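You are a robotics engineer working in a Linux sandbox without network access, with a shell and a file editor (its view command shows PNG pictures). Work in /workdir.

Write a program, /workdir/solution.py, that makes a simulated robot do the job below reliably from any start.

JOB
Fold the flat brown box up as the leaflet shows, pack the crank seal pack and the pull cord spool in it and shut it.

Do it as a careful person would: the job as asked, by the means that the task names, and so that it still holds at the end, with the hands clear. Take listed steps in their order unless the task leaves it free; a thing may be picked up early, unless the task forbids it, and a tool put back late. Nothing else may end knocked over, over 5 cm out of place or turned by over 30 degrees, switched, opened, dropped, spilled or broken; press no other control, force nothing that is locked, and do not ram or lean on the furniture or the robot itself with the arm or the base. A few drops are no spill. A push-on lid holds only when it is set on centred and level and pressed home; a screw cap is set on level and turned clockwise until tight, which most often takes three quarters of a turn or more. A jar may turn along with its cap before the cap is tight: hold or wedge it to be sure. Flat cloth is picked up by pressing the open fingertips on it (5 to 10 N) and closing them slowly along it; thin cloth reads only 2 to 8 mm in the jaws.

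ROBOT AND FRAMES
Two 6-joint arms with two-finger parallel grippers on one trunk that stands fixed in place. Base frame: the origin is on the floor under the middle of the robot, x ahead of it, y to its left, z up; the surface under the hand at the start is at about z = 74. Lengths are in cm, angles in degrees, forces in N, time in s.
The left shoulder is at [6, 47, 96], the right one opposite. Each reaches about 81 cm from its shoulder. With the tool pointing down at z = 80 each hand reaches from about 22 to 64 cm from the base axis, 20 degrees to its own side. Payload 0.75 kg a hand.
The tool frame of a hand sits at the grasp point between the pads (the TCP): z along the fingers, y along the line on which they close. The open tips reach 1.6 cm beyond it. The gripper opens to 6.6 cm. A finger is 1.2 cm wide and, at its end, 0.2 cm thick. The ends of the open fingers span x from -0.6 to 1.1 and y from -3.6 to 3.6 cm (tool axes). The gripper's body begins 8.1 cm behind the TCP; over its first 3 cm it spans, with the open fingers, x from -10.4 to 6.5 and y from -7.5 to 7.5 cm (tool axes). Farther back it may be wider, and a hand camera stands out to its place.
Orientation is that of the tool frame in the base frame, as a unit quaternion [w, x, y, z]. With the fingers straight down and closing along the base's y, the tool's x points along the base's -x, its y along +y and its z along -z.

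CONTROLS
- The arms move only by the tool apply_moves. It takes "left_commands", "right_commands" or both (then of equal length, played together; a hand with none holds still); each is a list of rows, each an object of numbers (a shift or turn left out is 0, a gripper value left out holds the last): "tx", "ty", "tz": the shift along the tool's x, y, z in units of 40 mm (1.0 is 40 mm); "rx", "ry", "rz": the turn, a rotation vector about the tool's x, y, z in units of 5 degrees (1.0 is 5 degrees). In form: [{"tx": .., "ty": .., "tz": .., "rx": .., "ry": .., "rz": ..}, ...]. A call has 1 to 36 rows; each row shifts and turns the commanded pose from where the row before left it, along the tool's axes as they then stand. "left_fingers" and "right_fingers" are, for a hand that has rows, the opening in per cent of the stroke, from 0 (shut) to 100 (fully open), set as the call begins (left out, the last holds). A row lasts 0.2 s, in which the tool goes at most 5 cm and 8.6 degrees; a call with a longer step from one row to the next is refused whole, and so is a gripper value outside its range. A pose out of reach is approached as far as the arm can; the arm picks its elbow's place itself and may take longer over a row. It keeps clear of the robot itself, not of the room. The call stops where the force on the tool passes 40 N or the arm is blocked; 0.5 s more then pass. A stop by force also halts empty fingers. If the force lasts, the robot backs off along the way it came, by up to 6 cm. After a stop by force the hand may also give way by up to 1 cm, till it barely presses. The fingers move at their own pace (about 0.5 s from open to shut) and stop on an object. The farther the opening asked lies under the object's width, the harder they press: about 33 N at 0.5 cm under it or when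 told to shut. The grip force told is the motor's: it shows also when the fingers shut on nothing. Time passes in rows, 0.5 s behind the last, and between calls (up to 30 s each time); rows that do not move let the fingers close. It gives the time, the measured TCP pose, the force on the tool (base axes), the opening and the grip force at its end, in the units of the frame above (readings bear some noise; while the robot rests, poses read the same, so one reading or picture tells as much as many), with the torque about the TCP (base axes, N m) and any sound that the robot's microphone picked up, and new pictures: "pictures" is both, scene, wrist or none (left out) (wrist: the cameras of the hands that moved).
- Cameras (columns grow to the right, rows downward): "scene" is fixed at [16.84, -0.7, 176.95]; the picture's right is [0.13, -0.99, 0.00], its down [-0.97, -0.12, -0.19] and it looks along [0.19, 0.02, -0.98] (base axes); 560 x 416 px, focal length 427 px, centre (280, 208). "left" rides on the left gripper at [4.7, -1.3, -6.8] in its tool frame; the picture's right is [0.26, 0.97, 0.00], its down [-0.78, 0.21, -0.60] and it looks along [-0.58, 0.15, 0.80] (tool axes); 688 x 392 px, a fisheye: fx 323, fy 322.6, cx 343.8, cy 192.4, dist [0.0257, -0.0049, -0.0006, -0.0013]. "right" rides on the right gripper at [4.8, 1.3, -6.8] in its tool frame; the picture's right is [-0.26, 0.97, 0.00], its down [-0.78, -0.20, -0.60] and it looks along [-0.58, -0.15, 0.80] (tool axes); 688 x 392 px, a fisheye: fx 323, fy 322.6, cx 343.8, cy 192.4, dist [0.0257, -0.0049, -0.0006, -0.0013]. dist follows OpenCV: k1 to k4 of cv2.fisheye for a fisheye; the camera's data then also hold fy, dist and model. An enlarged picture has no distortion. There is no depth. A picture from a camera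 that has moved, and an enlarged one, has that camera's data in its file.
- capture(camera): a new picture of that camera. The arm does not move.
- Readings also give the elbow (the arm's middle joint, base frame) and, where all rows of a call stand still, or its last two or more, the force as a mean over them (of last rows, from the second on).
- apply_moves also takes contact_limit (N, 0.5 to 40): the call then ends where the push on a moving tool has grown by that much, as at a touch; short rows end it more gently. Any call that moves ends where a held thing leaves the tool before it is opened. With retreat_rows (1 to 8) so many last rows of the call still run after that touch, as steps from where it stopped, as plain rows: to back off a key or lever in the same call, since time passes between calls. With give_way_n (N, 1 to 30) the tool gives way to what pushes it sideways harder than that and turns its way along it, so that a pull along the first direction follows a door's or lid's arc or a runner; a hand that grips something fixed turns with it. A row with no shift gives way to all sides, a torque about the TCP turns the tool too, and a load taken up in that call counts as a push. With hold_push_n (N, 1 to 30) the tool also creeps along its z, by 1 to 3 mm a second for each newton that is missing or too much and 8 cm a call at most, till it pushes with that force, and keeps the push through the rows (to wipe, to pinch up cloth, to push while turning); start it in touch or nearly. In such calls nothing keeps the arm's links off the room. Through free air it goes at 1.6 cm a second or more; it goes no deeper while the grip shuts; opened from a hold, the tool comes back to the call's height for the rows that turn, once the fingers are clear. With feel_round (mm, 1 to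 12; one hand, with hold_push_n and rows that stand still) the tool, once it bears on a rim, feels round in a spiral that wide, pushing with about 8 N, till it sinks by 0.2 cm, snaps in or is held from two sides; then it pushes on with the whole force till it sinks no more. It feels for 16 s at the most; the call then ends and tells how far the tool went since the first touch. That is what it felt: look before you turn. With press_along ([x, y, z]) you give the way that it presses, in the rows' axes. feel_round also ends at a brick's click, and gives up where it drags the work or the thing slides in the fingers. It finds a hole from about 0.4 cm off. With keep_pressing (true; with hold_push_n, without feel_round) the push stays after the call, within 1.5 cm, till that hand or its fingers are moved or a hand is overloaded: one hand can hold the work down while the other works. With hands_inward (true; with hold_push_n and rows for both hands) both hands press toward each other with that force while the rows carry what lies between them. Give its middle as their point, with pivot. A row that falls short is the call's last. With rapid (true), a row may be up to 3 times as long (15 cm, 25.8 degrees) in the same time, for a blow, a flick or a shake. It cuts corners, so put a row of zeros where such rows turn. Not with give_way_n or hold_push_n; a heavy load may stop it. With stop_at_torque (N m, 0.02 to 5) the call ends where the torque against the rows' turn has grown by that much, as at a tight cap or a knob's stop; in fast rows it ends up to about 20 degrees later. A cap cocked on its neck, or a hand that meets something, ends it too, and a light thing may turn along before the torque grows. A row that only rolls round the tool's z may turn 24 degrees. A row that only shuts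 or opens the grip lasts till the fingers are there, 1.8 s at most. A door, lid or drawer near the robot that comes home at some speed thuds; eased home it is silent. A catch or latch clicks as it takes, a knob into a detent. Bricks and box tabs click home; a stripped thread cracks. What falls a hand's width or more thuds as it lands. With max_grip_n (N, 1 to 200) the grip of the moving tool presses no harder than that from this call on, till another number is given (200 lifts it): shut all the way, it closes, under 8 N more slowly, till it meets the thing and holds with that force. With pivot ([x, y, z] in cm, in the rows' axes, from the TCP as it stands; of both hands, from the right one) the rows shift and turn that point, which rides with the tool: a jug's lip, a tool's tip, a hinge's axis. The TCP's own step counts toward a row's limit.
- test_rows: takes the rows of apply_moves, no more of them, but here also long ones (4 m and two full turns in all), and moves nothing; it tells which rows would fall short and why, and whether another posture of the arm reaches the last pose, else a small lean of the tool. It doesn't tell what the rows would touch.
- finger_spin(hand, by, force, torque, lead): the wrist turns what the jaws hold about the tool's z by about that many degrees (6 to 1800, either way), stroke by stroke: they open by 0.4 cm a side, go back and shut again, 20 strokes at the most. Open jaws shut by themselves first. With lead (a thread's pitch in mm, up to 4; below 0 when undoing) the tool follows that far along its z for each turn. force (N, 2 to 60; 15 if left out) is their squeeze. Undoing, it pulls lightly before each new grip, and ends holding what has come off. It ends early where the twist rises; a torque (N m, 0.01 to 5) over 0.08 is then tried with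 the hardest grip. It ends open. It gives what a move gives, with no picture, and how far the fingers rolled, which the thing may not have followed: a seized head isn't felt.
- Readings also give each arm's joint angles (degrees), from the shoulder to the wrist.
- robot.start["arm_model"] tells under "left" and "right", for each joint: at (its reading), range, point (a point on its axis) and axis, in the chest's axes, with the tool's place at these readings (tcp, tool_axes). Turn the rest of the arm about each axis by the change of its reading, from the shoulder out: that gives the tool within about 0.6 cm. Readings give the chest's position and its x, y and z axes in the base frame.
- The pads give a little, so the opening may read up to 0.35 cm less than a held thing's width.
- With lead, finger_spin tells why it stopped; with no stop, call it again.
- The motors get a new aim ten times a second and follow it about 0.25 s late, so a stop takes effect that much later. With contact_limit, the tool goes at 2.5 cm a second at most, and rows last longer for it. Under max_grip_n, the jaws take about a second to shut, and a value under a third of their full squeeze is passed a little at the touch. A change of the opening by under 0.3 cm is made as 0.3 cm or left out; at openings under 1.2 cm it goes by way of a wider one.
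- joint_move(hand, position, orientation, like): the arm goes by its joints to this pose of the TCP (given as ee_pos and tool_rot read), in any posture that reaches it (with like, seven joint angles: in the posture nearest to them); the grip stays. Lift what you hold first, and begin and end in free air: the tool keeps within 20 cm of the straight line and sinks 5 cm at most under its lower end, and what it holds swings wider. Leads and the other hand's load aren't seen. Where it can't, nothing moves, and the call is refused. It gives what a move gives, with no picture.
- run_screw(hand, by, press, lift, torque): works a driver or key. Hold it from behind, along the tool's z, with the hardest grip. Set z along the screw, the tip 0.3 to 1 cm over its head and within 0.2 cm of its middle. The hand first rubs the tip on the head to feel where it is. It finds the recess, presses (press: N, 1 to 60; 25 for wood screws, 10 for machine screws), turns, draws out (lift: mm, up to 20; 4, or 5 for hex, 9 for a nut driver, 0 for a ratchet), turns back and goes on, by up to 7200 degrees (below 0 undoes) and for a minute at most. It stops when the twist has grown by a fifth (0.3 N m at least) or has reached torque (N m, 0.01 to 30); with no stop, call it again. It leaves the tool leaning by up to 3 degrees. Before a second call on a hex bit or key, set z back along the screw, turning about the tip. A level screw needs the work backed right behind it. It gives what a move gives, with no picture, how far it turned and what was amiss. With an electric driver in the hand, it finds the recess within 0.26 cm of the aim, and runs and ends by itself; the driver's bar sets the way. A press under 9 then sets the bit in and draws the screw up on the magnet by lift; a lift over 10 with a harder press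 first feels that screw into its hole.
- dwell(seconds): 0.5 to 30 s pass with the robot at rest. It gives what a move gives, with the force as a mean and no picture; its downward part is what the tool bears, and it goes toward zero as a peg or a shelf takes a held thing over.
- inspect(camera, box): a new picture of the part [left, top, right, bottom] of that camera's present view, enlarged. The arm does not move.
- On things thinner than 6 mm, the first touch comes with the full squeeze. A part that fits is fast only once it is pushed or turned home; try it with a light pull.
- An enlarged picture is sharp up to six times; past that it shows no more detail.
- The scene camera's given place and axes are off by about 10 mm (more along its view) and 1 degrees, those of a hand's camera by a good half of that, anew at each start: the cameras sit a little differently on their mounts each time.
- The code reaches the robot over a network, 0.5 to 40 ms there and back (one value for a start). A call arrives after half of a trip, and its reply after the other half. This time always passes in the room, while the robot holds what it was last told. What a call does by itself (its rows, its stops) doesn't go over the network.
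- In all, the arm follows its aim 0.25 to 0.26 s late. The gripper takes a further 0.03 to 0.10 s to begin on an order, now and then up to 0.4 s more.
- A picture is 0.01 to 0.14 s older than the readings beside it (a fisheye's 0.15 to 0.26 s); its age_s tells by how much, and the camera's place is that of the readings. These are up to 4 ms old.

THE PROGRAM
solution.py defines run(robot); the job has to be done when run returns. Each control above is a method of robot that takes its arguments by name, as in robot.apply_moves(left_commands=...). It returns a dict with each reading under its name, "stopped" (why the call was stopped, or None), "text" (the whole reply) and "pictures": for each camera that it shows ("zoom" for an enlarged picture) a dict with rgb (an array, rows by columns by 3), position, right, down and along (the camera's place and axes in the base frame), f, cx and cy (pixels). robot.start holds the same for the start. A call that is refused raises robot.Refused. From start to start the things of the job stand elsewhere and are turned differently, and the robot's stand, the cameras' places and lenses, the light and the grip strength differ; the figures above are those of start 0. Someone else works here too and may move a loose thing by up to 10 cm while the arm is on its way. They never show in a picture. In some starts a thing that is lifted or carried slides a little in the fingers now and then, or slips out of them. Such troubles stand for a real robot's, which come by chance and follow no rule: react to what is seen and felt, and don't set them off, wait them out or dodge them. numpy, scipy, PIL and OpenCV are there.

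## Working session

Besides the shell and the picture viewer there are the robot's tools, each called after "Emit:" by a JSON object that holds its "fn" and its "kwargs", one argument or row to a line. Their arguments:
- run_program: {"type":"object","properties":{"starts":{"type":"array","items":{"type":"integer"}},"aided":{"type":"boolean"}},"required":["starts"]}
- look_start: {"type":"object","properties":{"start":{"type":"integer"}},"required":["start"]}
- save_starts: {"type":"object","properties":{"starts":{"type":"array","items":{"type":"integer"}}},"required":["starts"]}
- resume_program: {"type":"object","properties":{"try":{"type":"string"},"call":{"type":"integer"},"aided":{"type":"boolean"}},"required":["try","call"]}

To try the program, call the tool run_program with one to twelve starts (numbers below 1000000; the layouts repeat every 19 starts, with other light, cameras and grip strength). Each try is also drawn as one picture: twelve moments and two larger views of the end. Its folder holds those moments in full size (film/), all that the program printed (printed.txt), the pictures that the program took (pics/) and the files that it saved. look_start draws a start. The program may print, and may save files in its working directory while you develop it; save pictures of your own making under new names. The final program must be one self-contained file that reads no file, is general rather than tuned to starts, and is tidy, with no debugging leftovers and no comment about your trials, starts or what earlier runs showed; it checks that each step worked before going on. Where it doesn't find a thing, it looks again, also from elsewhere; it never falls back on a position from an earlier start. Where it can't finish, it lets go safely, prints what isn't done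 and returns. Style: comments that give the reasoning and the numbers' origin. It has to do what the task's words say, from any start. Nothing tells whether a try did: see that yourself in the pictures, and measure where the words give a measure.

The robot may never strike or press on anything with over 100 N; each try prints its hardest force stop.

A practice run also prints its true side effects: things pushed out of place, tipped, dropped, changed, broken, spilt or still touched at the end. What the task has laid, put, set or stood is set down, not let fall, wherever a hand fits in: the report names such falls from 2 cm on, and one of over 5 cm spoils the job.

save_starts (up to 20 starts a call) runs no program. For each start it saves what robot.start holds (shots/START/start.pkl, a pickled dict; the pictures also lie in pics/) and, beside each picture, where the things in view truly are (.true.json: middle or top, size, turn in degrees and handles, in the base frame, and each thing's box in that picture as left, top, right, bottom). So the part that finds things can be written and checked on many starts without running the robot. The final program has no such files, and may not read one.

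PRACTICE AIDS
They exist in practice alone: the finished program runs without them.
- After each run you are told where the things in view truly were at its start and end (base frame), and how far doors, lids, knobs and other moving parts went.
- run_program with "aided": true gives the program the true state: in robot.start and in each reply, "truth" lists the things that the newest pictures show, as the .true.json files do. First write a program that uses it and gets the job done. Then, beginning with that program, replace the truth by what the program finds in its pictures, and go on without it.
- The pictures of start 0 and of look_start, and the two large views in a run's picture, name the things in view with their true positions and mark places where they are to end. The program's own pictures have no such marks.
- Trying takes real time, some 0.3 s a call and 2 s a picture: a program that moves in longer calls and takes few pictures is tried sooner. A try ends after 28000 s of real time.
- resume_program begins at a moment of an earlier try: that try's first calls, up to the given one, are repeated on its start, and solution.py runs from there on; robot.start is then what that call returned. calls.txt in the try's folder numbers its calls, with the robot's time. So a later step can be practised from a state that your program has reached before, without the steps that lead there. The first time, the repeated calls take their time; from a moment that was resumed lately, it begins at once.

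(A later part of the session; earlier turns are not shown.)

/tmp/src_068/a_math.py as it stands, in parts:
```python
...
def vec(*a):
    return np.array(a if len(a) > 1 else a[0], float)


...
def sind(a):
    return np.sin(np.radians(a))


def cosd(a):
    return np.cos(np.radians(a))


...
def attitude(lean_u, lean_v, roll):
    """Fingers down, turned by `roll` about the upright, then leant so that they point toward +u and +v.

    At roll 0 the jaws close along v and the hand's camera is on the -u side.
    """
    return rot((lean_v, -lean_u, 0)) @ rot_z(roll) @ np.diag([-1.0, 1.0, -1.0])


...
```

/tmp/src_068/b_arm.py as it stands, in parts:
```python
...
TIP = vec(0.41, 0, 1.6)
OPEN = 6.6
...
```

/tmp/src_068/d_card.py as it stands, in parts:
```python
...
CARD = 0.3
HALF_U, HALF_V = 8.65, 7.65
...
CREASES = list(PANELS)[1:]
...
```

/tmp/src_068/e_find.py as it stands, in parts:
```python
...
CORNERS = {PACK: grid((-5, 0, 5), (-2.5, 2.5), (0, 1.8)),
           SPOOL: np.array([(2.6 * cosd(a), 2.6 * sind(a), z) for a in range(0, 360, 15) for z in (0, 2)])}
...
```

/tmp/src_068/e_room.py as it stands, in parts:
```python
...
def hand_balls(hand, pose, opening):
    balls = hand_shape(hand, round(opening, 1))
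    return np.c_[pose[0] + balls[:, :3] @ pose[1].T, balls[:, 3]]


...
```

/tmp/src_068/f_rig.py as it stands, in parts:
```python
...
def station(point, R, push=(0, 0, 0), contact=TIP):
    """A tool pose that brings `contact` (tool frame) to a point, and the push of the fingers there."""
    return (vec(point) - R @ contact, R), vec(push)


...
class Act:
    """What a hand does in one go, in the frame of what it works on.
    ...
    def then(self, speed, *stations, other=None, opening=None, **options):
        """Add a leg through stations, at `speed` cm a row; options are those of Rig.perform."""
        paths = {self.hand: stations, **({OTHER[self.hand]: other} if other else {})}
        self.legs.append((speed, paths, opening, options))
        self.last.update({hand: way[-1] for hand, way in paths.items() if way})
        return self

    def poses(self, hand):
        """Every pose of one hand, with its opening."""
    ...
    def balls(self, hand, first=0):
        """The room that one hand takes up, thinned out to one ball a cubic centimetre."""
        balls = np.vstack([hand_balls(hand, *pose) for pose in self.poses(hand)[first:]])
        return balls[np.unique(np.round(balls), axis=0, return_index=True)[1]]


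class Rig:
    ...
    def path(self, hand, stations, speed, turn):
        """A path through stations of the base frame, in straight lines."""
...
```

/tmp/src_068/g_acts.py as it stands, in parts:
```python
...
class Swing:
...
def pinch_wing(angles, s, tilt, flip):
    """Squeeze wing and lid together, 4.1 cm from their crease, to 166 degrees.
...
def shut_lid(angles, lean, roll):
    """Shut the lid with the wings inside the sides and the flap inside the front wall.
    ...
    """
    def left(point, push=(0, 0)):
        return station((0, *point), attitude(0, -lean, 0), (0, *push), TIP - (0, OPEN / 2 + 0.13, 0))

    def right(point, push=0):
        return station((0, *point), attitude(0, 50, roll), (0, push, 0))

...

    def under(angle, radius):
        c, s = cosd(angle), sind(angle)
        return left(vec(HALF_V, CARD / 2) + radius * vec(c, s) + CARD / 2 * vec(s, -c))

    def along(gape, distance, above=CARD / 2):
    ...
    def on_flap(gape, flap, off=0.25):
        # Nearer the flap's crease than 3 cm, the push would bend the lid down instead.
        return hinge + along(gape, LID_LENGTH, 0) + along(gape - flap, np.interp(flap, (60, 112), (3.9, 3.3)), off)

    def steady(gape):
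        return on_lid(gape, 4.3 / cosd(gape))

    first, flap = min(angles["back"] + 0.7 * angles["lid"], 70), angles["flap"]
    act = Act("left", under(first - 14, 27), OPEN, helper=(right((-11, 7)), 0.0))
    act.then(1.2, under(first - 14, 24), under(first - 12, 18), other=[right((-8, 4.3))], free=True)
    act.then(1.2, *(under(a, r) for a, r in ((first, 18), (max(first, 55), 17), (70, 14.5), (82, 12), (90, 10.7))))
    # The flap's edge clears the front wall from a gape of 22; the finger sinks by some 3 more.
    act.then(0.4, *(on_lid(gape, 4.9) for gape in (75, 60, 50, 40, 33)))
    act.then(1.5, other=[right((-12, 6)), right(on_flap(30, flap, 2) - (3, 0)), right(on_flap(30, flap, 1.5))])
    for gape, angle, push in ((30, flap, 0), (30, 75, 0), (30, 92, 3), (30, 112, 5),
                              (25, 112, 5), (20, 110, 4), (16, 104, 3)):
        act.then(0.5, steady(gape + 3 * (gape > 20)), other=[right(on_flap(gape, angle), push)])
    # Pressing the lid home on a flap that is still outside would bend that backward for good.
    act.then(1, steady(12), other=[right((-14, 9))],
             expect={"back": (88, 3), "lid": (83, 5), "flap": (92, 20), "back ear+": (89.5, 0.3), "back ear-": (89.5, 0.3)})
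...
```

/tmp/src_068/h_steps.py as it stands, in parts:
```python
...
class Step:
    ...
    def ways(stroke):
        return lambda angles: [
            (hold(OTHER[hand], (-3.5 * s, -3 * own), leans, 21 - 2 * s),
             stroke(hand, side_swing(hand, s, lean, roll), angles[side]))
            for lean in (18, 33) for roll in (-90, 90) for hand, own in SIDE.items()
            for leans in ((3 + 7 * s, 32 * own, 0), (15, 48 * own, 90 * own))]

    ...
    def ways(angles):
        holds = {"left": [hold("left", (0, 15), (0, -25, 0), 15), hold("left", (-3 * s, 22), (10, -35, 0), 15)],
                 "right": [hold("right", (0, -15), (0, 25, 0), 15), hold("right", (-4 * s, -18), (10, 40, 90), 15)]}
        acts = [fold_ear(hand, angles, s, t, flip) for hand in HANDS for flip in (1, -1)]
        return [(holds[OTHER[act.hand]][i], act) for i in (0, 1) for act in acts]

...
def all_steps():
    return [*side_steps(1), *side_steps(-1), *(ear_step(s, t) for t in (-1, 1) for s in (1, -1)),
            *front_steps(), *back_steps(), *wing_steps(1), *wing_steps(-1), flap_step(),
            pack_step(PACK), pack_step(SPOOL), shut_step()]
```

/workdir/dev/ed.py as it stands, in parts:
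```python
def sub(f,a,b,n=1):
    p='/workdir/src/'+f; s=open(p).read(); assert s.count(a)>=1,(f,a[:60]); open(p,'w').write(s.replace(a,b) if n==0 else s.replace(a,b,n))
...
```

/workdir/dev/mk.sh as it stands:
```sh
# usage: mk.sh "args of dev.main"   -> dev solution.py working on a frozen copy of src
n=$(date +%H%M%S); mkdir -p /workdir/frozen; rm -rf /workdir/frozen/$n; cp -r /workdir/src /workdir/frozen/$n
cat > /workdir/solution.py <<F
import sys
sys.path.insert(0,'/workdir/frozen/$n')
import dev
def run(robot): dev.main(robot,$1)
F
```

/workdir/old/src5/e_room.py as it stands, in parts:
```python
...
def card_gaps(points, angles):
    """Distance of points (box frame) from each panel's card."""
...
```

```bash
cd /workdir && grep -n "def perform" -A 75 src/f_rig.py | cut -d- -f2-; grep -n "def move" -A 70 src/f_rig.py | cut -d- -f2-
```

```text
145:    def perform(self, act, place, confirm=None):
        """Run an act's legs on a thing at this place; Trouble as soon as one goes wrong.

        Besides the options of `move`, a leg may have `relax` (stop pushing first), `landing` (what
        the table then bears over 12 N is taken off the next leg's push: near its shoulder an arm is
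        so stiff that 3 mm make 20 N), `grip` (the least and greatest opening that means "held")
        and `expect` (handed to `confirm` after the leg).
        """
        arm, excess, self.busy = self.arms[act.hand], 0.0, list(act.starts)
        for number, (speed, paths, opening, options) in enumerate(act.legs):
            if act is not self.holding:
                # Once the work is under way, the sideways part is what keeps the box in its place.
                self.steady(UP if number else 1)
            options = dict(options, fingers=None if opening is None else {act.hand: opening}, laden="grip" in options)
            (least, most), expected = options.pop("grip", (-1, 99)), options.pop("expect", None)
            landing, borne = options.pop("landing", False), arm.force[2]
            if options.pop("relax", False):
                arm.relax()
            paths = {hand: [(pose, push + excess * UP) for pose, push in in_room(place, *way)]
                     for hand, way in paths.items()}
            if not self.move(speed, paths, **options):
                raise Trouble(f"the {act.hand} hand was stopped ({self.reply['stopped'] or 'out of reach'})")
            excess = landing * max(arm.force[2] - borne - 12, 0)
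            if options.get("free") and arm.astray():
                raise Trouble(f"the {act.hand} hand has met something")
            if not least <= arm.opening <= most:
                raise Trouble(f"the {act.hand} hand's grip reads {arm.opening} cm")
            if expected:
                confirm(expected)
        self.busy = []

    def back_off(self, hand, opening):
        """Stop pushing, let go, and draw the fingers out the way they point, then upward."""
        arm = self.arms[hand]
        arm.relax()
        self.play({hand: []})
        self.play({hand: []}, {hand: opening}, wait=2, max_grip_n=200)
        for back, up in ((4, 0), (2, 5), (0, 3)):
            p, R = arm.true_pose(arm.goal)
            pose = p - back * R[:, 2] + up * UP, R
            if arm.motor_angles(pose, arm.goal) is not None and self.room.fixed_gaps(pose[0] - 10 * R[:, 2]) > 3:
                self.move(1.2, {hand: [(pose, np.zeros(3))]})
        self.busy = [other for other in self.busy if other != hand]

    def free_hands(self):
        """After trouble: every hand that is at the work draws back, the one that holds the box down last."""
        for hand, arm in self.arms.items():
            if not self.is_holding(hand) and (hand in self.busy or self.clearance(hand, [arm.q], arm.opening)[0] < 2):
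                self.back_off(hand, OPEN if arm.opening > 3 else 3)
        self.let_go()
        self.busy = []

    def from_other(self, hand, balls):
        other = self.arms[OTHER[hand]]
        return ball_gaps(balls, arm_balls(other, other.goal, other.opening))

    def clearance(self, hand, angles, opening, load=None):
        """For each set of motor angles, how far the arm stays from everything but its load (cm)."""
        balls = np.vstack([arm_balls(self.arms[hand], q, opening) for q in angles])
        points, (p, R) = balls[:, :3], on_table(self.scene.place)
        gaps = [*card_gaps((points - p) @ R, self.scene.angles).values(), points[:, 2] - TABLE,
                *(thing_gaps(*thing, points) for thing in self.room.things.items() if thing[0] != load),
                self.room.fixed_gaps(points) + 1]
        gaps = np.minimum(np.min(gaps, 0) - balls[:, 3], self.from_other(hand, balls) - 0.5)
        return gaps.reshape(len(angles), -1).min(1)

    def route(self, hand, q1, opening):
        """Joint sweeps from where the hand is to q1 that keep 2.5 cm clear, or nearly; else None."""
        arm = self.arms[hand]
        q0 = arm.goal

        def raised(q, back, up):
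            p, R = arm.true_pose(q)
            return arm.motor_angles((p - back * R[:, 2] + up * UP, R), q)

        def slack(vias):
121:    def move(self, speed, stations, turn=7.0, brace=0.0, **options):
        """Take the hands through their stations (hand: list) at `speed` cm and `turn` degrees a row.

        The hand that holds the box down pushes back by the share `brace` of the other's level push.
        """
        paths = {hand: self.path(hand, way, speed, turn) for hand, way in stations.items()}
        if brace:
            arm = self.arms[self.holding.hand]
            paths[arm.name] = [(arm.goal, arm.push * UP - brace * push * (1 - UP)) for _, push in paths[OTHER[arm.name]]]
        return self.play(paths, **options)

    def steady(self, weights):
        """Trim the aim of the hand that holds the box down till it reads its push and no more.

        Friction in its joints alone can add 18 N to that reading, and at 40 N all motion is stopped.
        `weights` say which parts (x, y, z) of the reading count.
        """
        if self.holding is not None:
            arm = self.arms[self.holding.hand]
            excess = (arm.force + arm.push) * weights
            if norm(excess) > 4:
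                arm.trim = arm.trim + arm.yielding(arm.q, excess)
                self.play({arm.name: []})

    def perform(self, act, place, confirm=None):
        """Run an act's legs on a thing at this place; Trouble as soon as one goes wrong.

        Besides the options of `move`, a leg may have `relax` (stop pushing first), `landing` (what
        the table then bears over 12 N is taken off the next leg's push: near its shoulder an arm is
        so stiff that 3 mm make 20 N), `grip` (the least and greatest opening that means "held")
        and `expect` (handed to `confirm` after the leg).
        """
        arm, excess, self.busy = self.arms[act.hand], 0.0, list(act.starts)
        for number, (speed, paths, opening, options) in enumerate(act.legs):
            if act is not self.holding:
                # Once the work is under way, the sideways part is what keeps the box in its place.
                self.steady(UP if number else 1)
            options = dict(options, fingers=None if opening is None else {act.hand: opening}, laden="grip" in options)
            (least, most), expected = options.pop("grip", (-1, 99)), options.pop("expect", None)
            landing, borne = options.pop("landing", False), arm.force[2]
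            if options.pop("relax", False):
                arm.relax()
            paths = {hand: [(pose, push + excess * UP) for pose, push in in_room(place, *way)]
                     for hand, way in paths.items()}
            if not self.move(speed, paths, **options):
                raise Trouble(f"the {act.hand} hand was stopped ({self.reply['stopped'] or 'out of reach'})")
            excess = landing * max(arm.force[2] - borne - 12, 0)
            if options.get("free") and arm.astray():
                raise Trouble(f"the {act.hand} hand has met something")
            if not least <= arm.opening <= most:
                raise Trouble(f"the {act.hand} hand's grip reads {arm.opening} cm")
            if expected:
                confirm(expected)
        self.busy = []

    def back_off(self, hand, opening):
        """Stop pushing, let go, and draw the fingers out the way they point, then upward."""
        arm = self.arms[hand]
        arm.relax()
        self.play({hand: []})
        self.play({hand: []}, {hand: opening}, wait=2, max_grip_n=200)
        for back, up in ((4, 0), (2, 5), (0, 3)):
            p, R = arm.true_pose(arm.goal)
            pose = p - back * R[:, 2] + up * UP, R
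            if arm.motor_angles(pose, arm.goal) is not None and self.room.fixed_gaps(pose[0] - 10 * R[:, 2]) > 3:
                self.move(1.2, {hand: [(pose, np.zeros(3))]})
        self.busy = [other for other in self.busy if other != hand]

    def free_hands(self):
        """After trouble: every hand that is at the work draws back, the one that holds the box down last."""
        for hand, arm in self.arms.items():
```

```bash
cd /workdir && cat > /tmp/t.py <<'E'
import sys; sys.path.insert(0,'src'); import dev
from l_job import *
np.set_printoptions(precision=2,suppress=True,linewidth=200)
for back,lid in ((40,0),(34,0),(30,-3),(28,-5),(24,-5)):
    A={**{c:0 for c in CREASES},'back':back,'lid':lid,'flap':57,'wing+':94,'wing-':94,'side+':89,'side-':89,'front':89.6,'top':81,'inner':98.5}
    act=shut_lid(A,48,90)
    out=[]
    for pose,o in act.poses('left')[:6]:
        b=hand_balls('left',pose,o); z=b[:,2]-b[:,3]; i=z.argmin()
        g=card_gaps(b[:,:3],A); gg=np.min(list(g.values()),0)-b[:,3]
        out.append('%.1f(r%.1f) c%.1f'%(z[i],b[i,3],gg.min()))
    print(back,lid,out)
E
python3 /tmp/t.py; sed -n 1,24p src/e_room.py; sh dev/mk.sh ""; grep -h -A22 "STEP shut" runs/064_start37/log.txt | cut -c1-260
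```

```text
40 0 ['6.7(r0.0) c8.8', '5.3(r0.0) c6.5', '3.3(r0.0) c2.3', '6.4(r0.0) c0.0', '8.8(r0.0) c0.4', '8.5(r0.0) c-0.8']
34 0 ['4.1(r0.0) c8.8', '3.0(r0.0) c6.5', '1.6(r0.0) c1.8', '4.9(r0.0) c0.0', '8.8(r0.0) c0.4', '8.5(r0.0) c-1.1']
30 -3 ['1.3(r0.0) c8.8', '0.6(r0.0) c6.4', '-0.3(r0.0) c1.4', '3.2(r0.0) c0.0', '8.8(r0.0) c0.0', '8.5(r0.0) c-0.6']
28 -5 ['-0.3(r0.0) c8.8', '-0.8(r0.0) c6.3', '-1.3(r0.0) c1.1', '2.3(r0.0) c-0.1', '8.8(r0.0) c-0.1', '8.5(r0.0) c-0.8']
24 -5 ['-2.1(r0.0) c8.7', '-2.5(r0.0) c6.2', '-2.5(r0.0) c0.8', '1.1(r0.0) c-0.5', '8.8(r0.0) c-0.9', '8.5(r0.0) c0.2']
from e_find import *  #dev


# ---------------------------------------------------------------- keeping clear

def finger_balls(opening, depths):
    """Points (as balls of no size) on both fingers' long edges, so far behind their ends."""
    d = vec(depths)[:, None]
    x = np.hstack([-0.08 - 0.353 * d, 0.9 + 0.208 * d])
    y = opening / 2 + np.hstack([0.096 * d, 0.256 + 0.41 * d])
    return np.array([(x[k, i], s * y[k, j], 1.6 - d[k, 0], 0)
                     for k in range(len(d)) for i in (0, 1) for j in (0, 1) for s in (1, -1)])


@functools.lru_cache(None)
def hand_shape(hand, opening):
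    """Balls (x, y, z, radius in the tool frame) that cover the fingers, rail, camera, motor and wrist."""
    balls = [(x, s * (opening / 2 + 1.5), z, 1.3) for s in (1, -1) for x in (-1.3, 0, 1.5) for z in (-5, -7)]
    balls += [(x, y, -9.1, 1.3) for x in (-0.8, 0.8) for y in np.linspace(-6.5, 6.5, 7)]
    balls += [(5.3, -1.3 * SIDE[hand], -8.3, 1.2), (3.2, -1.3 * SIDE[hand], -9, 1.0)]
    balls += [(-1.2, 0, -12, 3.2), (-5.2, 0, -13, 2.0), (-8.7, 0, -12.3, 3.0), (0, 0, -16.3, 4.2), (0, 0, -20, 3.6)]
    return np.vstack([balls, finger_balls(opening, np.arange(0, 5.7, 0.8))])


STEP shut the lid call 570 t929 cpu97 {'back': 30, 'be+': 88, 'side+': 90, 'wing+': 92, 'fe+': 90, 'front': 90, 'be-': 89, 'side-': 90, 'top': 80, 'wing-': 90, 'flap': 58, 'inner': 99, 'fe-': 90}
PLAN 0.0 [ 36.08  -0.04 -12.98] () [0.   0.02]
WAY 0 left 0.0
#571 t932 n10 L[-0.   36.03  4.57] e[-0.02 -0.02  0.02] F[-7 -1  2] o6.6
#572 t936 n19 R[ -0. -11.   7.] e[-0.39 -0.18  0.01] F[-3 -4  3] o0.0
SEEN #576 S+L+R s0 fit394 mis0.6 [ 36.12   0.11 -12.98] d[-0.28 -0.29  0.02] be- 86.3~3.0(89.0) cpu98
#577 t940 n9 L[-0.   27.18  2.81] e[ 0.17  0.1  -0.02] F[2 2 2] o6.6 R[-0.  -8.   4.3] e[-0.28 -0.01 -0.13] F[-1 -5  3] o0.0
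#578 t945 n21 L[-0.  10.1  8.3] e[ 0.06  0.26 -0.21] F[-5  3  3] o6.6 back=90 be+=90 lid=4 box[ 36.4   0.7 -13. ]
#579 t949 n16 L[-0.    5.92  6.19] e[ 0.14  0.35 -0.3 ] F[-5  4  4] o6.6 lid=60 front=90 be-=90
#580 t952 n11 L[-0.    5.92  6.19] e[ 0.1   0.12 -0.29] F[-4  5  3] o6.6 R[-0.   -8.89 12.58] e[-0.19 -0.   -0.01] F[-3 -5  1] o0.0 box[ 36.4   0.4 -13. ]
#581 t953 n3 L[-0.    5.73  6.31] e[ 0.08  0.18 -0.42] F[-2  2  1] o6.6 R[-0.   -8.3  11.48] e[-0.24  0.06 -0.03] F[-1 -5  3] o0.0 flap=60
#582 t954 n3 L[-0.    5.73  6.31] e[ 0.12  0.16 -0.4 ] F[-2  3  0] o6.6 R[-0.   -7.55 10.64] e[-0.15  0.07 -0.06] F[-3 -7  3] o0.0 flap=76
#583 t955 n3 L[-0.    5.73  6.31] e[ 0.12  0.16 -0.4 ] F[-2  3  2] o6.6 R[-0.   -6.62 10.09] e[-0.08  0.33  0.11] F[-3 -7  4] o0.0 flap=97
#584 t956 n3 L[-0.    5.73  6.31] e[ 0.17  0.16 -0.36] F[-4  5  3] o6.6 R[-0.   -5.45  9.86] e[-0.15  0.23  0.17] F[ -2 -10   2] o0.0 back=85 lid=67 flap=114
#585 t957 n3 L[-0.    5.72  5.81] e[0.3  0.14 0.08] F[-4  5  7] o6.6 R[-0.   -5.74  8.71] e[-0.18  0.52  0.35] F[-1 -1  2] o0.0 flap=116
#586 t959 n3 L[-0.   5.7  5.1] e[0.36 0.08 0.28] F[-4  4  8] o6.6 R[-0.   -6.05  7.51] e[-0.18  0.42  0.35] F[ 1 -1  3] o0.0 lid=72
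#587 t960 n3 L[-0.    5.69  4.77] e[0.36 0.06 0.19] F[-3  3  6] o6.6 R[-0.   -6.47  6.5 ] e[-0.23  0.39  0.19] F[ 1 -1  2] o0.0 back=86 lid=77 wing+=91 wing-=89 flap=111
#588 t962 n8 L[-0.    5.68  4.45] e[0.32 0.08 0.08] F[-4  1  6] o6.6 R[ -0. -14.   9.] e[-0.22  0.15 -0.14] F[ 3  5 -5] o0.0 lid=81 flap=94
SEEN #592 S+L+R s0 fit360 mis0.0 [ 36.14   0.07 -13.42] d[-0.26 -0.23 -0.42] back 86.5~0.4(86.9) lid 81.9~0.5(81.4) flap 88.7~17.9(94.1) cpu99
#593 t967 n11 L[-0.07  5.71  4.46] e[0.31 0.03 0.02] F[-4  2  5] o6.6 R[ 0.01 -5.46  9.5 ] e[-0.13 -0.21 -0.21] F[-1 -4  2] o0.0
#594 t974 n34 L[-0.08  5.7   4.14] e[ 0.2   0.14 -0.37] F[-2  0  3] o6.6 R[ 0.01 -5.46  6.1 ] e[-0.25 -0.07 -0.2 ] F[ 0 -1  3] o0.0 back=88 lid=94 flap=86
#595 t977 n13 L[-0.13 12.33 13.45] e[-0.06  0.09  0.04] F[ 7 -3 -3] o6.6
#596 t979 n7 L[-0.13 12.33 13.45] e[-0.12  0.11  0.06] F[ 6 -2 -3] o6.6 R[ 0.01 -5.46 12.  ] e[-0.    0.04 -0.12] F[-1 -1 -4] o0.0
```

```bash
cd /workdir && cat > /tmp/e.py <<'E'
import sys; sys.path.insert(0,'dev')
from ed import *
f='src/g_acts.py'
sub(f,'''    def left(point, push=(0, 0)):
        return station((0, *point), attitude(0, -lean, 0), (0, *push), TIP - (0, OPEN / 2 + 0.13, 0))
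''','''    def left(point, push=(0, 0), opening=OPEN):
        return station((0, *point), attitude(0, -lean, 0), (0, *push), TIP - (0, opening / 2 + 0.13, 0))
''')
sub(f,'''    def under(angle, radius):
        c, s = cosd(angle), sind(angle)
        return left(vec(HALF_V, CARD / 2) + radius * vec(c, s) + CARD / 2 * vec(s, -c))
''','''    def under(angle, radius, opening=OPEN):
        c, s = cosd(angle), sind(angle)
        return left(vec(HALF_V, CARD / 2) + radius * vec(c, s) + CARD / 2 * vec(s, -c), opening=opening)
''')
sub(f,'''    act = Act("left", under(first - 14, 27), OPEN, helper=(right((-11, 7)), 0.0))
    act.then(1.2, under(first - 14, 24), under(first - 12, 18), other=[right((-8, 4.3))], free=True)
    act.then(1.2, *(under(a, r) for a, r in ((first, 18), (max(first, 55), 17), (70, 14.5), (82, 12), (90, 10.7))))
''','''    # Till the lid is up, the jaws stay narrow: wide open, the lower finger hangs 5 cm under the other.
    low, narrow = max(first - 14, 11), 2.0
    act = Act("left", under(low, 27, narrow), narrow, helper=(right((-11, 7)), 0.0))
    act.then(1.2, under(low, 24, narrow), under(low + 2, 18, narrow), other=[right((-8, 4.3))], free=True)
    act.then(1.2, under(first, 18, narrow), under(max(first, 55), 17, narrow))
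    act.then(1.2, under(70, 14.5), under(82, 12), under(90, 10.7), opening=OPEN)
''')
E
cat dev/ed.py; python3 /tmp/e.py; python3 /tmp/t.py; sed -n 170,255p src/g_acts.py
```

```text
def sub(f,a,b,n=1):
    p='/workdir/src/'+f; s=open(p).read(); assert s.count(a)>=1,(f,a[:60]); open(p,'w').write(s.replace(a,b) if n==0 else s.replace(a,b,n))
def between(f,a,b,new):
    p='/workdir/src/'+f; s=open(p).read(); i=s.index(a); j=len(s) if b is None else s.index(b,i); open(p,'w').write(s[:i]+new+s[j:])
40 0 ['6.7(r0.0) c8.8', '5.3(r0.0) c6.5', '3.3(r0.0) c2.3', '6.4(r0.0) c0.0', '8.8(r0.0) c0.4', '8.5(r0.0) c-0.8']
34 0 ['4.1(r0.0) c8.8', '3.0(r0.0) c6.5', '1.6(r0.0) c1.8', '4.9(r0.0) c0.0', '8.8(r0.0) c0.4', '8.5(r0.0) c-1.1']
30 -3 ['1.3(r0.0) c8.8', '0.6(r0.0) c6.4', '-0.3(r0.0) c1.4', '3.2(r0.0) c0.0', '8.8(r0.0) c0.0', '8.5(r0.0) c-0.6']
28 -5 ['-0.3(r0.0) c8.8', '-0.8(r0.0) c6.3', '-1.3(r0.0) c1.1', '2.3(r0.0) c-0.1', '8.8(r0.0) c-0.1', '8.5(r0.0) c-0.8']
24 -5 ['-2.1(r0.0) c8.7', '-2.5(r0.0) c6.2', '-2.5(r0.0) c0.8', '1.1(r0.0) c-0.5', '8.8(r0.0) c-0.9', '8.5(r0.0) c0.2']
        corner = TIP + (0.49 * np.sign(R[:, 0] @ middle), 0, 0)
        point = vec(s * LID_HALF, v, 0) + middle * (4.1 * c - CARD / 2 * n - back)
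        return station(lid[0] + lid[1] @ point, lid[1] @ R, contact=corner)

    first = 90 if angles["wing" + mark(s)] < 78 else 100
    act = Act("left", at(first, 4, 28), OPEN).then(1.2, at(first, 4), at(first, 1), free=True).then(0.6, at(first))
    for angle in np.linspace(first, 166, 5)[1:]:
        act.then(0.8, at(angle), opening=width(angle), wait=1 if angle < 166 else 26)
    return act.then(1, at(105, 1.2), opening=OPEN).then(1.5, at(100, 3), at(100, 4, 29))


def turn_flap(angles, tilt, flip):
    """The flap is left at under 60 degrees, so that it presses on the front wall from inside."""
    fingers = vec(sind(tilt), -cosd(tilt), 0)

    def grip(angle, back):
        return on_card(angles, "flap", vec(0, 32, 0) - back * fingers, fingers, flip, flap=angle)

    return bend("left", grip, angles["flap"], 105, 59, 4)


def raise_wall(hand, swing, length, radius, push):
    """Slip a finger under the lifted end of the front wall or the lid, `length` from the crease, and stand it up."""
    act = Act(hand, swing.at(length + 1.5, 7), OPEN).then(1.5, swing.at(length + 1.2, 2.5), free=True)
    act.then(0.5, swing.at(length + 1, 0.55), swing.at(length - 0.9, 0.55))
    rise = ((75 / radius, length - 1.5), (150 / radius + 3, (length + radius) / 2 - 0.8), (30, radius))
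    act.then(0.9, *(swing.arc(a, r, onward=push) for a, r in rise))
    act.then(0.4 + radius / 20, *(swing.arc(a, radius, onward=push) for a in (45, 60, 75, 90, 98)), wait=15)
    return act.then(1.7, *(swing.arc(a, radius) for a in (78, 60, 42)), swing.arc(32, length + 2))


def roll_front(angles):
    """Roll the front wall over the ears and snap its tabs into their slots.

    One finger leads the inner wall round while the other, outside, keeps the front wall upright.
    """
    def on_inner(turn, radius, front=90):
        """A point (v, z) of the inner wall's outer face; `turn` is the bend of the two top creases together."""
        top = vec(0, 6.07) + 0.68 * vec(sind(turn / 2), cosd(turn / 2))
        point = top + radius * vec(sind(turn), cosd(turn)) + CARD / 2 * vec(-cosd(turn), sind(turn))
        return rot_z(90 - front)[:2, :2] @ point - (HALF_V, 0)

    def pad(point, tilt, opening=OPEN, turn=0.0, push=0.0):
        return station((0, *point), attitude(0, tilt, 0), push * vec(0, cosd(turn), -sind(turn)), TIP + (0, opening / 2, 0))

    def lead(turn, front=90, radius=4.6, push=0):
        return pad(on_inner(turn, radius, front), 35 - turn / 18, OPEN, turn, push)

    def upright(front, back=0.0):
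        R, point = attitude(0, 35 + 0.62 * (90 - front), 0), rot_z(90 - front)[:2, :2] @ (-CARD / 2, 4.5)
        return station(vec(0, point[0] - HALF_V, point[1]) - back * R[:, 2], R, contact=TIP - (0, OPEN / 2, 0))

    def astride(z, push=0):
        return station((0, -7.33, z), attitude(0, 0, 0), (0, 0, -push))

    front, bent = angles["front"], angles["top"] + angles["inner"]
    rolled = front > 75 and bent > 145
    if rolled:
        act = Act("right", astride(9), 5).then(1, astride(2.1), free=True)
    elif bent > 60:
        # The top has been bent before and has sprung back, so the outer finger has to stand the wall up.
        front = np.clip(front, 40, 80)
        act = Act("right", upright(front - 10, 6), OPEN).then(1.2, upright(front - 10))
        act.then(0.7, *map(upright, np.linspace(front, 88, 4)))
    else:
        front, bent = min(front, 60), max(bent, 15)
        act = Act("right", lead(bent - 10, front - 9, 8.7), OPEN).then(1.5, lead(bent - 10, front - 9, 1.4))
        act.then(0.7, *(lead(bent, angle, 1.4) for angle in np.linspace(front, 84, 5)))
        # Of the two top creases, the one that gives first grows softer and takes the whole bend. That
        # has to be the front wall's: so the finger pushes close to them, and drags outward as it goes.
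        for turn, radius, push in ((30, 1.4, 11), (45, 1.5, 12), (60, 1.7, 11), (75, 1.9, 10),
                                   (90, 2.2, 9), (102, 2.6, 8), (100, 4.6, 4)):
            if turn > bent:
                act.then(0.3, lead(turn, 90, radius, push))
    for turn, radius, tilt in () if rolled else ((110, 4.6, 20), (128, 4.6, 8), (146, 4.6, 0), (162, 4.4, -2)):
        point = on_inner(turn, radius)
        opening = (point[0] + 8.1) / cosd(tilt)
        act.then(0.5, pad(point, tilt, opening, turn, 3), opening=opening, wait=1)
    # The tabs drag on the bottom and lock unless the pinch also lifts them a little. Then a
    # light grip slides down and takes the inner wall along till they click.
    act.then(0.12, astride(2.1), astride(2.7), opening=0, wait=3).then(0.5, opening=0, wait=4, max_grip_n=13)
    for z, push in ((2.5, 5), (2.3, 10), (2.1, 14), (1.8, 16)):
        act.then(0.3, astride(z, push), wait=1)
    return act.then(1, relax=True, wait=3).then(1, opening=3, wait=3, max_grip_n=200).then(1.5, astride(9))

Traceback (most recent call last):
  File "/tmp/e.py", line 4, in <module>
    sub(f,'''    def left(point, push=(0, 0)):
    ~~~^^^^^^^^^^^^^^^^^^^^^^^^^^^^^^^^^^^^^^^
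  File "/workdir/dev/ed.py", line 2, in sub
    p='/workdir/src/'+f; s=open(p).read(); assert s.count(a)>=1,(f,a[:60]); open(p,'w').write(s.replace(a,b) if n==0 else s.replace(a,b,n))
                           ~~~~^^^
FileNotFoundError: [Errno 2] No such file or directory: '/workdir/src/src/g_acts.py'
```

```bash
cd /workdir && sed -i "s#f='src/g_acts.py'#f='g_acts.py'#" /tmp/e.py && python3 /tmp/e.py && python3 /tmp/t.py && cat > /tmp/t2.py <<'E'
import sys; sys.path.insert(0,'src'); import dev
from l_job import *
np.set_printoptions(precision=2,suppress=True,linewidth=200)
# lowest point of each act's hand over the table for low back walls
for back,lid in ((36,0),(28,-5),(24,-5),(22,-7)):
  A={**{c:0 for c in CREASES},'back':back,'lid':lid,'flap':15,'side+':89,'side-':89,'front':89.6,'top':81,'inner':98.5}
  print(back,lid)
  for st in all_steps()[13:]:
    if st.name in CORNERS: continue
    zs=[]
    for held,act in st.ways(A)[::4] or st.ways(A):
        b=act.balls(act.hand); zs.append(round(float((b[:,2]-b[:,3]).min()),1))
    print('  ',st.name,zs)
    A={**A,**{k:v for k,v in st.result.items() if k not in('back','lid')}}
E
python3 /tmp/t2.py
```

```text
40 0 ['10.1(r0.0) c8.8', '8.8(r0.0) c6.5', '6.7(r0.0) c2.3', '9.8(r0.0) c0.0', '12.2(r0.0) c0.0', '8.5(r0.0) c-0.8']
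34 0 ['7.5(r0.0) c8.8', '6.4(r0.0) c6.5', '5.0(r0.0) c1.8', '8.3(r0.0) c0.0', '12.2(r0.0) c-0.8', '8.5(r0.0) c-1.1']
30 -3 ['4.7(r0.0) c8.8', '4.0(r0.0) c6.4', '3.2(r0.0) c1.4', '6.7(r0.0) c0.0', '12.2(r0.0) c0.3', '8.5(r0.0) c-0.6']
28 -5 ['3.4(r0.0) c8.6', '2.8(r0.0) c6.2', '2.3(r0.0) c1.0', '5.7(r0.0) c-0.1', '12.2(r0.0) c1.7', '8.5(r0.0) c-0.8']
24 -5 ['3.4(r0.0) c7.7', '2.8(r0.0) c5.2', '2.3(r0.0) c0.0', '4.5(r0.0) c-0.5', '12.2(r0.0) c3.2', '8.5(r0.0) c0.2']
36 0
   turn up the far wing [7.9, 8.0]
   fold in the far wing [5.0, 3.0]
   turn up the near wing [8.1, 7.9]
   fold in the near wing [6.0, 5.6]
   fold in the lid's flap [14.0, 14.1, 13.7]
   shut the lid [2.4]
28 -5
   turn up the far wing [3.1, 3.5]
   fold in the far wing [-1.0, -2.6]
   turn up the near wing [3.7, 3.4]
   fold in the near wing [1.8, 1.0]
   fold in the lid's flap [9.3, 9.4, 9.2]
   shut the lid [2.4]
24 -5
   turn up the far wing [1.3, 1.6]
   fold in the far wing [-2.9, -4.5]
   turn up the near wing [1.8, 1.6]
   fold in the near wing [0.3, -0.8]
   fold in the lid's flap [7.7, 7.9, 7.6]
   shut the lid [2.4]
22 -7
   turn up the far wing [-0.3, -0.0]
   fold in the far wing [-4.7, -6.2]
   turn up the near wing [0.1, -0.1]
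   fold in the near wing [-1.4, -2.5]
   fold in the lid's flap [6.0, 6.2, 5.5]
   shut the lid [2.4]
```

```bash
cd /workdir && sed -n 128,178p src/g_acts.py; grep -h "STEP fold in the .* wing\|STEP turn up\|STEP shut" runs/06[2-4]*/log.txt | sed 's/call.*cpu[0-9]*//' | python3 -c "
import sys,re,ast
for l in sys.stdin:
    n,d=l.split('{'); d=ast.literal_eval('{'+d); print(n.strip()[5:],d.get('back'),d.get('lid',0))
" | sort | uniq -c | sort -k2 | awk '{printf \"%s | \", \$0} END{print \"\"}' | tr -s ' ' | cut -c1-5000
```

```text
    act.then(0.7, *(grip(a, 0) for a in np.linspace(angle, most, 10)[1:]), wait=17, grip=ONE_CARD)
    act.then(0.7, *(grip(a, 0) for a in np.linspace(most, rest, 5)[1:]))
    return act.then(1, opening=2.6, wait=2).then(1.5, grip(rest, 6))


def fold_ear(hand, angles, s, t, flip):
    side, ear = "side" + mark(s), ("back ear" if t > 0 else "front ear") + mark(s)

    def grip(angle, back):
        return on_card(angles, ear, (s * (12.4 + 0.85 * back), t * 11.2, 0), (-s, 0, 0), flip, **{ear: angle, side: 89.5})

    # Folding the side has bent the ear backward; the open jaws gather in 20 degrees of that.
    return bend(hand, grip, max(angles[ear], min(angles[ear] + 20, 2)), 156, 88, 6)


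def turn_wing(angles, s, tilt, flip):
    """A wing can be turned to 120 degrees in the grip; then the hand would meet the flap."""
    wing, fingers = "wing" + mark(s), vec(-s * sind(tilt), -cosd(tilt), 0)

    def grip(angle, back):
        return on_card(angles, wing, vec(s * 12.2, 24, 0) - 1.2 * back * fingers, fingers, flip, **{wing: angle})

    return bend("left", grip, angles[wing], 120, 68, 4)


def pinch_wing(angles, s, tilt, flip):
    """Squeeze wing and lid together, 4.1 cm from their crease, to 166 degrees.

    That leaves the wing at about 94; under 87 it would jam on the side's top as the lid shuts.
    """
    lid = fold(angles)["lid"]

    def half(angle):
        return (180 - angle) / 2

    def width(angle):
        return 2 * (4.1 * sind(half(angle)) + CARD / 2 * cosd(half(angle)))

    def at(angle, back=0.0, v=23.3):
        c, n = cosd(half(angle)), sind(half(angle))
        middle = vec(-s * c, 0, n)
        R = axes(vec(0, -cosd(tilt), 0) + middle * sind(tilt), flip * vec(s * n, 0, c))
        corner = TIP + (0.49 * np.sign(R[:, 0] @ middle), 0, 0)
        point = vec(s * LID_HALF, v, 0) + middle * (4.1 * c - CARD / 2 * n - back)
        return station(lid[0] + lid[1] @ point, lid[1] @ R, contact=corner)

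    first = 90 if angles["wing" + mark(s)] < 78 else 100
    act = Act("left", at(first, 4, 28), OPEN).then(1.2, at(first, 4), at(first, 1), free=True).then(0.6, at(first))
    for angle in np.linspace(first, 166, 5)[1:]:
        act.then(0.8, at(angle), opening=width(angle), wait=1 if angle < 166 else 26)
    return act.then(1, at(105, 1.2), opening=OPEN).then(1.5, at(100, 3), at(100, 4, 29))awk: cmd. line:1: {printf \"%s | \", \$0} END{print \"\"}
awk: cmd. line:1:         ^ backslash not last character on line
```

```bash
cd /workdir && cat > /tmp/t3.py <<'E'
import glob,ast,collections
D=collections.defaultdict(list)
for f in sorted(glob.glob('runs/06[2-4]*/log.txt')+glob.glob('runs/05[78]*/log.txt')):
    for l in open(f):
        if l.startswith('STEP') and ('wing' in l.split('call')[0] or 'shut' in l or 'flap' in l.split('call')[0]):
            n,d=l.split('{'); d=ast.literal_eval('{'+d); D[n.split('call')[0]].append((d.get('back',0),d.get('lid',0)))
for k,v in D.items(): print(k,sorted(v,key=lambda a:a[0]+.7*a[1])[:14],'...',max(v),len(v))
E
python3 /tmp/t3.py; cat > /tmp/t2.py <<'E'
import sys; sys.path.insert(0,'src'); import dev
from l_job import *
np.set_printoptions(precision=2,suppress=True,linewidth=200)
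for back,lid in ((36,0),(32,0),(28,0),(28,-5)):
  A={**{c:0 for c in CREASES},'back':back,'lid':lid,'flap':15,'side+':89,'side-':89,'front':89.6,'top':81,'inner':98.5,'wing+':65,'wing-':65}
  for s in (1,-1):
   for tilt in (14,22):
    act=pinch_wing(A,s,tilt,-1); out=[]
    for pose,o in act.poses('left'):
        b=hand_balls('left',pose,o); z=b[:,2]-b[:,3]; i=z.argmin(); out.append('%.1f(%.0f)'%(z[i],b[i,3]*10))
    print(back,lid,s,tilt,*out)
E
python3 /tmp/t2.py
```

```text
STEP turn up the far wing  [(36, 0), (36, 0), (36, 0), (37, 0), (37, 0), (37, 0), (37, 0), (37, 0), (37, 0), (37, 0), (37, 0), (37, 0), (37, 0), (37, 0)] ... (38, 0) 37
STEP fold in the far wing  [(32, 0), (33, 0), (33, 0), (33, 0), (34, 0), (34, 0), (36, -2), (37, -3), (37, -3), (35, 0), (35, 0), (35, 0), (35, 0), (35, 0)] ... (38, 0) 37
STEP turn up the near wing  [(31, -2), (31, -1), (32, -2), (32, -2), (32, -2), (32, -1), (33, -2), (33, -2), (33, -2), (33, -2), (33, -2), (32, 0), (33, -1), (33, -1)] ... (36, 0) 37
STEP fold in the near wing  [(29, 0), (30, 0), (32, -2), (33, -3), (33, -3), (33, -3), (31, 0), (33, -2), (33, -2), (34, -3), (32, 0), (32, 0), (32, 0), (32, 0)] ... (36, -2) 37
STEP fold in the lid's flap  [(30, -4), (30, -2), (30, -2), (30, -2), (30, -2), (30, -2), (30, -1), (31, -2), (31, -2), (31, -2), (32, -2), (32, -2), (32, -2), (31, 0)] ... (35, -1) 37
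STEP shut the lid  [(29, -2), (28, 0), (29, 0), (29, 0), (29, 0), (29, 0), (32, -3), (30, 0), (30, 0), (30, 0), (30, 0), (30, 0), (30, 0), (30, 0)] ... (34, 0) 37
36 0 1 14 7.7(30) 5.0(30) 6.7(30) 7.3(30) 8.3(0) 8.6(0) 8.7(0) 8.7(13) 7.3(0) 6.3(0) 9.2(0)
36 0 1 22 5.8(30) 3.0(30) 4.8(30) 5.3(30) 6.7(30) 8.0(0) 8.1(13) 8.1(13) 5.8(30) 4.5(30) 7.3(30)
36 0 -1 14 8.7(0) 5.9(0) 7.7(0) 8.2(0) 8.5(0) 8.6(0) 8.7(0) 8.8(0) 7.4(0) 6.5(0) 9.4(0)
36 0 -1 22 8.3(0) 5.6(0) 7.3(0) 7.8(0) 8.2(0) 8.5(0) 8.4(13) 8.4(13) 7.1(0) 6.2(0) 9.0(0)
32 0 1 14 5.5(30) 3.0(30) 4.8(30) 5.4(30) 6.7(30) 7.2(13) 7.1(13) 6.9(13) 5.8(30) 4.5(30) 6.9(30)
32 0 1 22 3.7(30) 1.2(30) 3.0(30) 3.6(30) 5.0(30) 6.4(13) 6.4(13) 6.4(13) 4.1(30) 2.7(30) 5.2(30)
32 0 -1 14 7.2(0) 4.8(0) 6.6(0) 7.2(0) 7.5(0) 7.6(0) 7.4(13) 7.1(13) 6.3(0) 5.4(0) 7.9(0)
32 0 -1 22 6.6(0) 4.1(0) 5.9(0) 6.5(0) 6.9(0) 6.8(13) 6.7(13) 6.7(13) 5.7(0) 4.8(0) 7.2(0)
28 0 1 14 3.3(30) 1.1(30) 2.9(30) 3.6(30) 4.9(30) 5.5(13) 5.3(13) 5.2(13) 4.0(30) 2.6(30) 4.7(30)
28 0 1 22 1.5(30) -0.7(30) 1.2(30) 1.8(30) 3.3(30) 4.6(13) 4.6(13) 4.7(13) 2.3(30) 0.9(30) 3.0(30)
28 0 -1 14 5.5(0) 3.3(0) 5.1(0) 5.7(0) 6.1(0) 5.9(13) 5.6(13) 5.3(13) 4.9(0) 3.9(0) 6.0(0)
28 0 -1 22 4.8(13) 2.6(13) 4.5(13) 5.1(13) 5.2(13) 5.1(13) 5.0(13) 4.9(13) 4.3(0) 3.3(0) 5.4(0)
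28 -5 1 14 0.9(30) -1.0(30) 1.0(30) 1.6(30) 3.0(30) 3.7(13) 3.5(13) 3.4(13) 2.1(30) 0.6(30) 2.2(30)
28 -5 1 22 -0.8(30) -2.6(30) -0.7(30) -0.0(30) 1.5(30) 2.9(13) 2.9(13) 2.9(13) 0.5(30) -1.0(30) 0.7(30)
28 -5 -1 14 3.6(0) 1.8(0) 3.8(0) 4.4(0) 4.4(13) 4.1(13) 3.8(13) 3.5(13) 3.5(0) 2.5(0) 4.1(0)
28 -5 -1 22 2.8(13) 1.0(13) 3.0(13) 3.6(13) 3.5(13) 3.3(13) 3.2(13) 3.1(13) 2.8(13) 1.8(13) 3.4(13)
```

```bash
cd /workdir && sed -n 1,110p src/i_plan.py
```

```text
from h_steps import *  #dev


# ---------------------------------------------------------------- where to work
#
# The arms reach each step only with the box in some places, so it is slid about between steps.
# Margins are in cm, below 0 where something can't be done. Sliding the box once costs 1.

PLACES = grid(np.arange(23, 52, 1.5), np.arange(-14, 31, 2), np.arange(-45, 46, 7.5))
COMPASS = np.array([(cosd(a), sind(a)) for a in range(0, 360, 20)])
PARKING_COST = 2.0


def outermost(balls):
    """Of each layer 2.5 cm thick, the balls that stand out farthest to some side."""
    level = np.round(balls[:, 2] / 2.5)
    layers = [balls[level == z] for z in np.unique(level)]
    return np.vstack([layer[np.unique((layer[:, :2] @ COMPASS.T + layer[:, 3:]).argmax(0))] for layer in layers])


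def in_the_way(held, angles):
    """Whether standing card leaves no room for the hand that holds the box down."""
    balls = held.balls(held.hand)
    balls = balls[balls[:, 2] > 1.5]
    return (np.min(list(card_gaps(balls[:, :3], angles).values()), 0) < balls[:, 3]).any()


def strain(margin):
    return np.where(margin < 0, np.inf, 0.08 * np.maximum(3 - margin, 0) ** 2)


def apart(a, b, degrees=3):
    """How far places lie apart, with so many degrees of turn counting as 1 cm."""
    return np.linalg.norm((a - b) / (1, 1, degrees), axis=-1)


class Planner:
    def __init__(self, rig):
        self.rig, self.room = rig, rig.room
        self.maps, self.things = {}, {}
        self.parked = []    # a thing's name for each time that it was moved aside
        self.bans = []    # a step and a test for the places from which it has proved impossible

    def reach(self, hand, poses, places):
        """Margins of the joints through these poses of a thing, for each of its places."""
        arm, margins = self.rig.arms[hand], np.full(len(places), np.inf)
        alive, q = np.arange(len(places)), None
        for (p, R), _ in poses:
            some = places[alive]
            q = arm.ik((placed(some, p[None])[:, 0], turned(some, R.T).swapaxes(1, 2)), q)
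            margins[alive] = np.minimum(margins[alive], spare(q - arm.errors[:6]) - 0.5)
            keep = margins[alive] >= 0
            alive, q = alive[keep], q[keep]
        return margins

    def thing_margins(self, balls, places):
        """Margins from each loose thing, as a row for each."""
        balls = balls[balls[:, 2] - balls[:, 3] < 3]
        points = placed(places, balls[:, :3])
        return np.array([(thing_gaps(*thing, points) - balls[:, 3]).min(1, initial=99) - 1.3
                         for thing in self.room.things.items()]).reshape(-1, len(places))

    def act_margins(self, act, places):
        """An act's margins for the arms and what is fixed, and those from the loose things."""
        margins, loose = np.full(len(places), np.inf), np.full((len(self.room.things), len(places)), np.inf)
        for hand in act.starts:
            margins = np.minimum(margins, self.reach(hand, act.poses(hand), places))
            alive, balls = margins >= 0, act.balls(hand)
            if alive.any():
                loose[:, alive] = np.minimum(loose[:, alive], self.thing_margins(balls, places[alive]))
                balls = outermost(balls) if alive.sum() > 50 else balls
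                gaps = self.room.fixed_gaps(placed(places[alive], balls[:, :3])) - balls[:, 3]
                margins[alive] = np.minimum(margins[alive], gaps.min(1) - 0.3)
        return margins, loose

    def on_table_by(self, points, places):
        return -outside_by(self.room.table, placed(places, points)).max(1)

    def card_margins(self, angles, places):
        """The same for the box itself. Flat card may hang over the table's edge or lie under the deck."""
        balls = flat_points(np.vstack(folded(COVERS, angles)))
        margins = np.minimum(self.on_table_by(RIMS[0], places) + 3,
                             self.room.leaflet_gaps(placed(places, outermost(balls)[:, :3])).min(1) - 0.5)
        high = balls[balls[:, 2] > 2.3]
        if len(high):
            margins = np.minimum(margins, deck_gaps(placed(places, outermost(high)[:, :3])).min(1) - 0.5)
        thin = balls[np.unique(np.round(balls / 2.5), axis=0, return_index=True)[1]]
        return margins, self.thing_margins(thin, places)

    def weigh(self, step, angles, places, care=0.0):
        """The ways to do a step, the cost of each at each place, and where each loose thing blocks it.

        `care` is kept in hand (cm), for a box that will come to lie only near the place.
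        """
        before, after = self.card_margins(angles, places), self.card_margins({**angles, **step.result}, places)
        card, card_loose = np.minimum(before[0], after[0]), np.minimum(before[1], after[1])
        for banned, test in self.bans:
            card[test(places) & (banned is step)] = -1
        some = card >= 0
        ways, costs, blocked, known = step.ways(angles), [], [], {}
        for held, act in ways:
            margins, loose = card.copy(), card_loose.copy()
            if held and ball_gaps(held.balls(held.hand, -1), act.balls(act.hand)).min() < 0.8:
                margins[:] = -1
            else:
                for part in filter(None, (held, act)):
                    if part not in known:
                        known[part] = self.act_margins(part, places[some])
                    margins[some] = np.minimum(margins[some], known[part][0])
                    loose[:, some] = np.minimum(loose[:, some], known[part][1])
```

```bash
cd /workdir && sh dev/mk.sh "" && cat dev/sum.sh
```

```text
# usage: sum.sh NNN  -> short account of each start
for d in /workdir/runs/$1_start*; do echo "== $(basename $d) $(tail -1 $d/log.txt)"; grep -E "^(RESULT|TROUBLE|ASTRAY|PACKED|SLIDE|CARRY|Trace)|^SEEN.* s[12] " $d/log.txt | awk '/^RESULT/{printf "%s%s ", ($(NF-1)=="True"?"":"!"), $NF; next} /^SLIDE/{printf "S "; next} /^CARRY/{printf "C "; next} /^SEEN/{printf "<%s %s %s> ",$2,$4,$6; next} {printf "[%s] ", substr($0,1,110)}'; echo; done
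```

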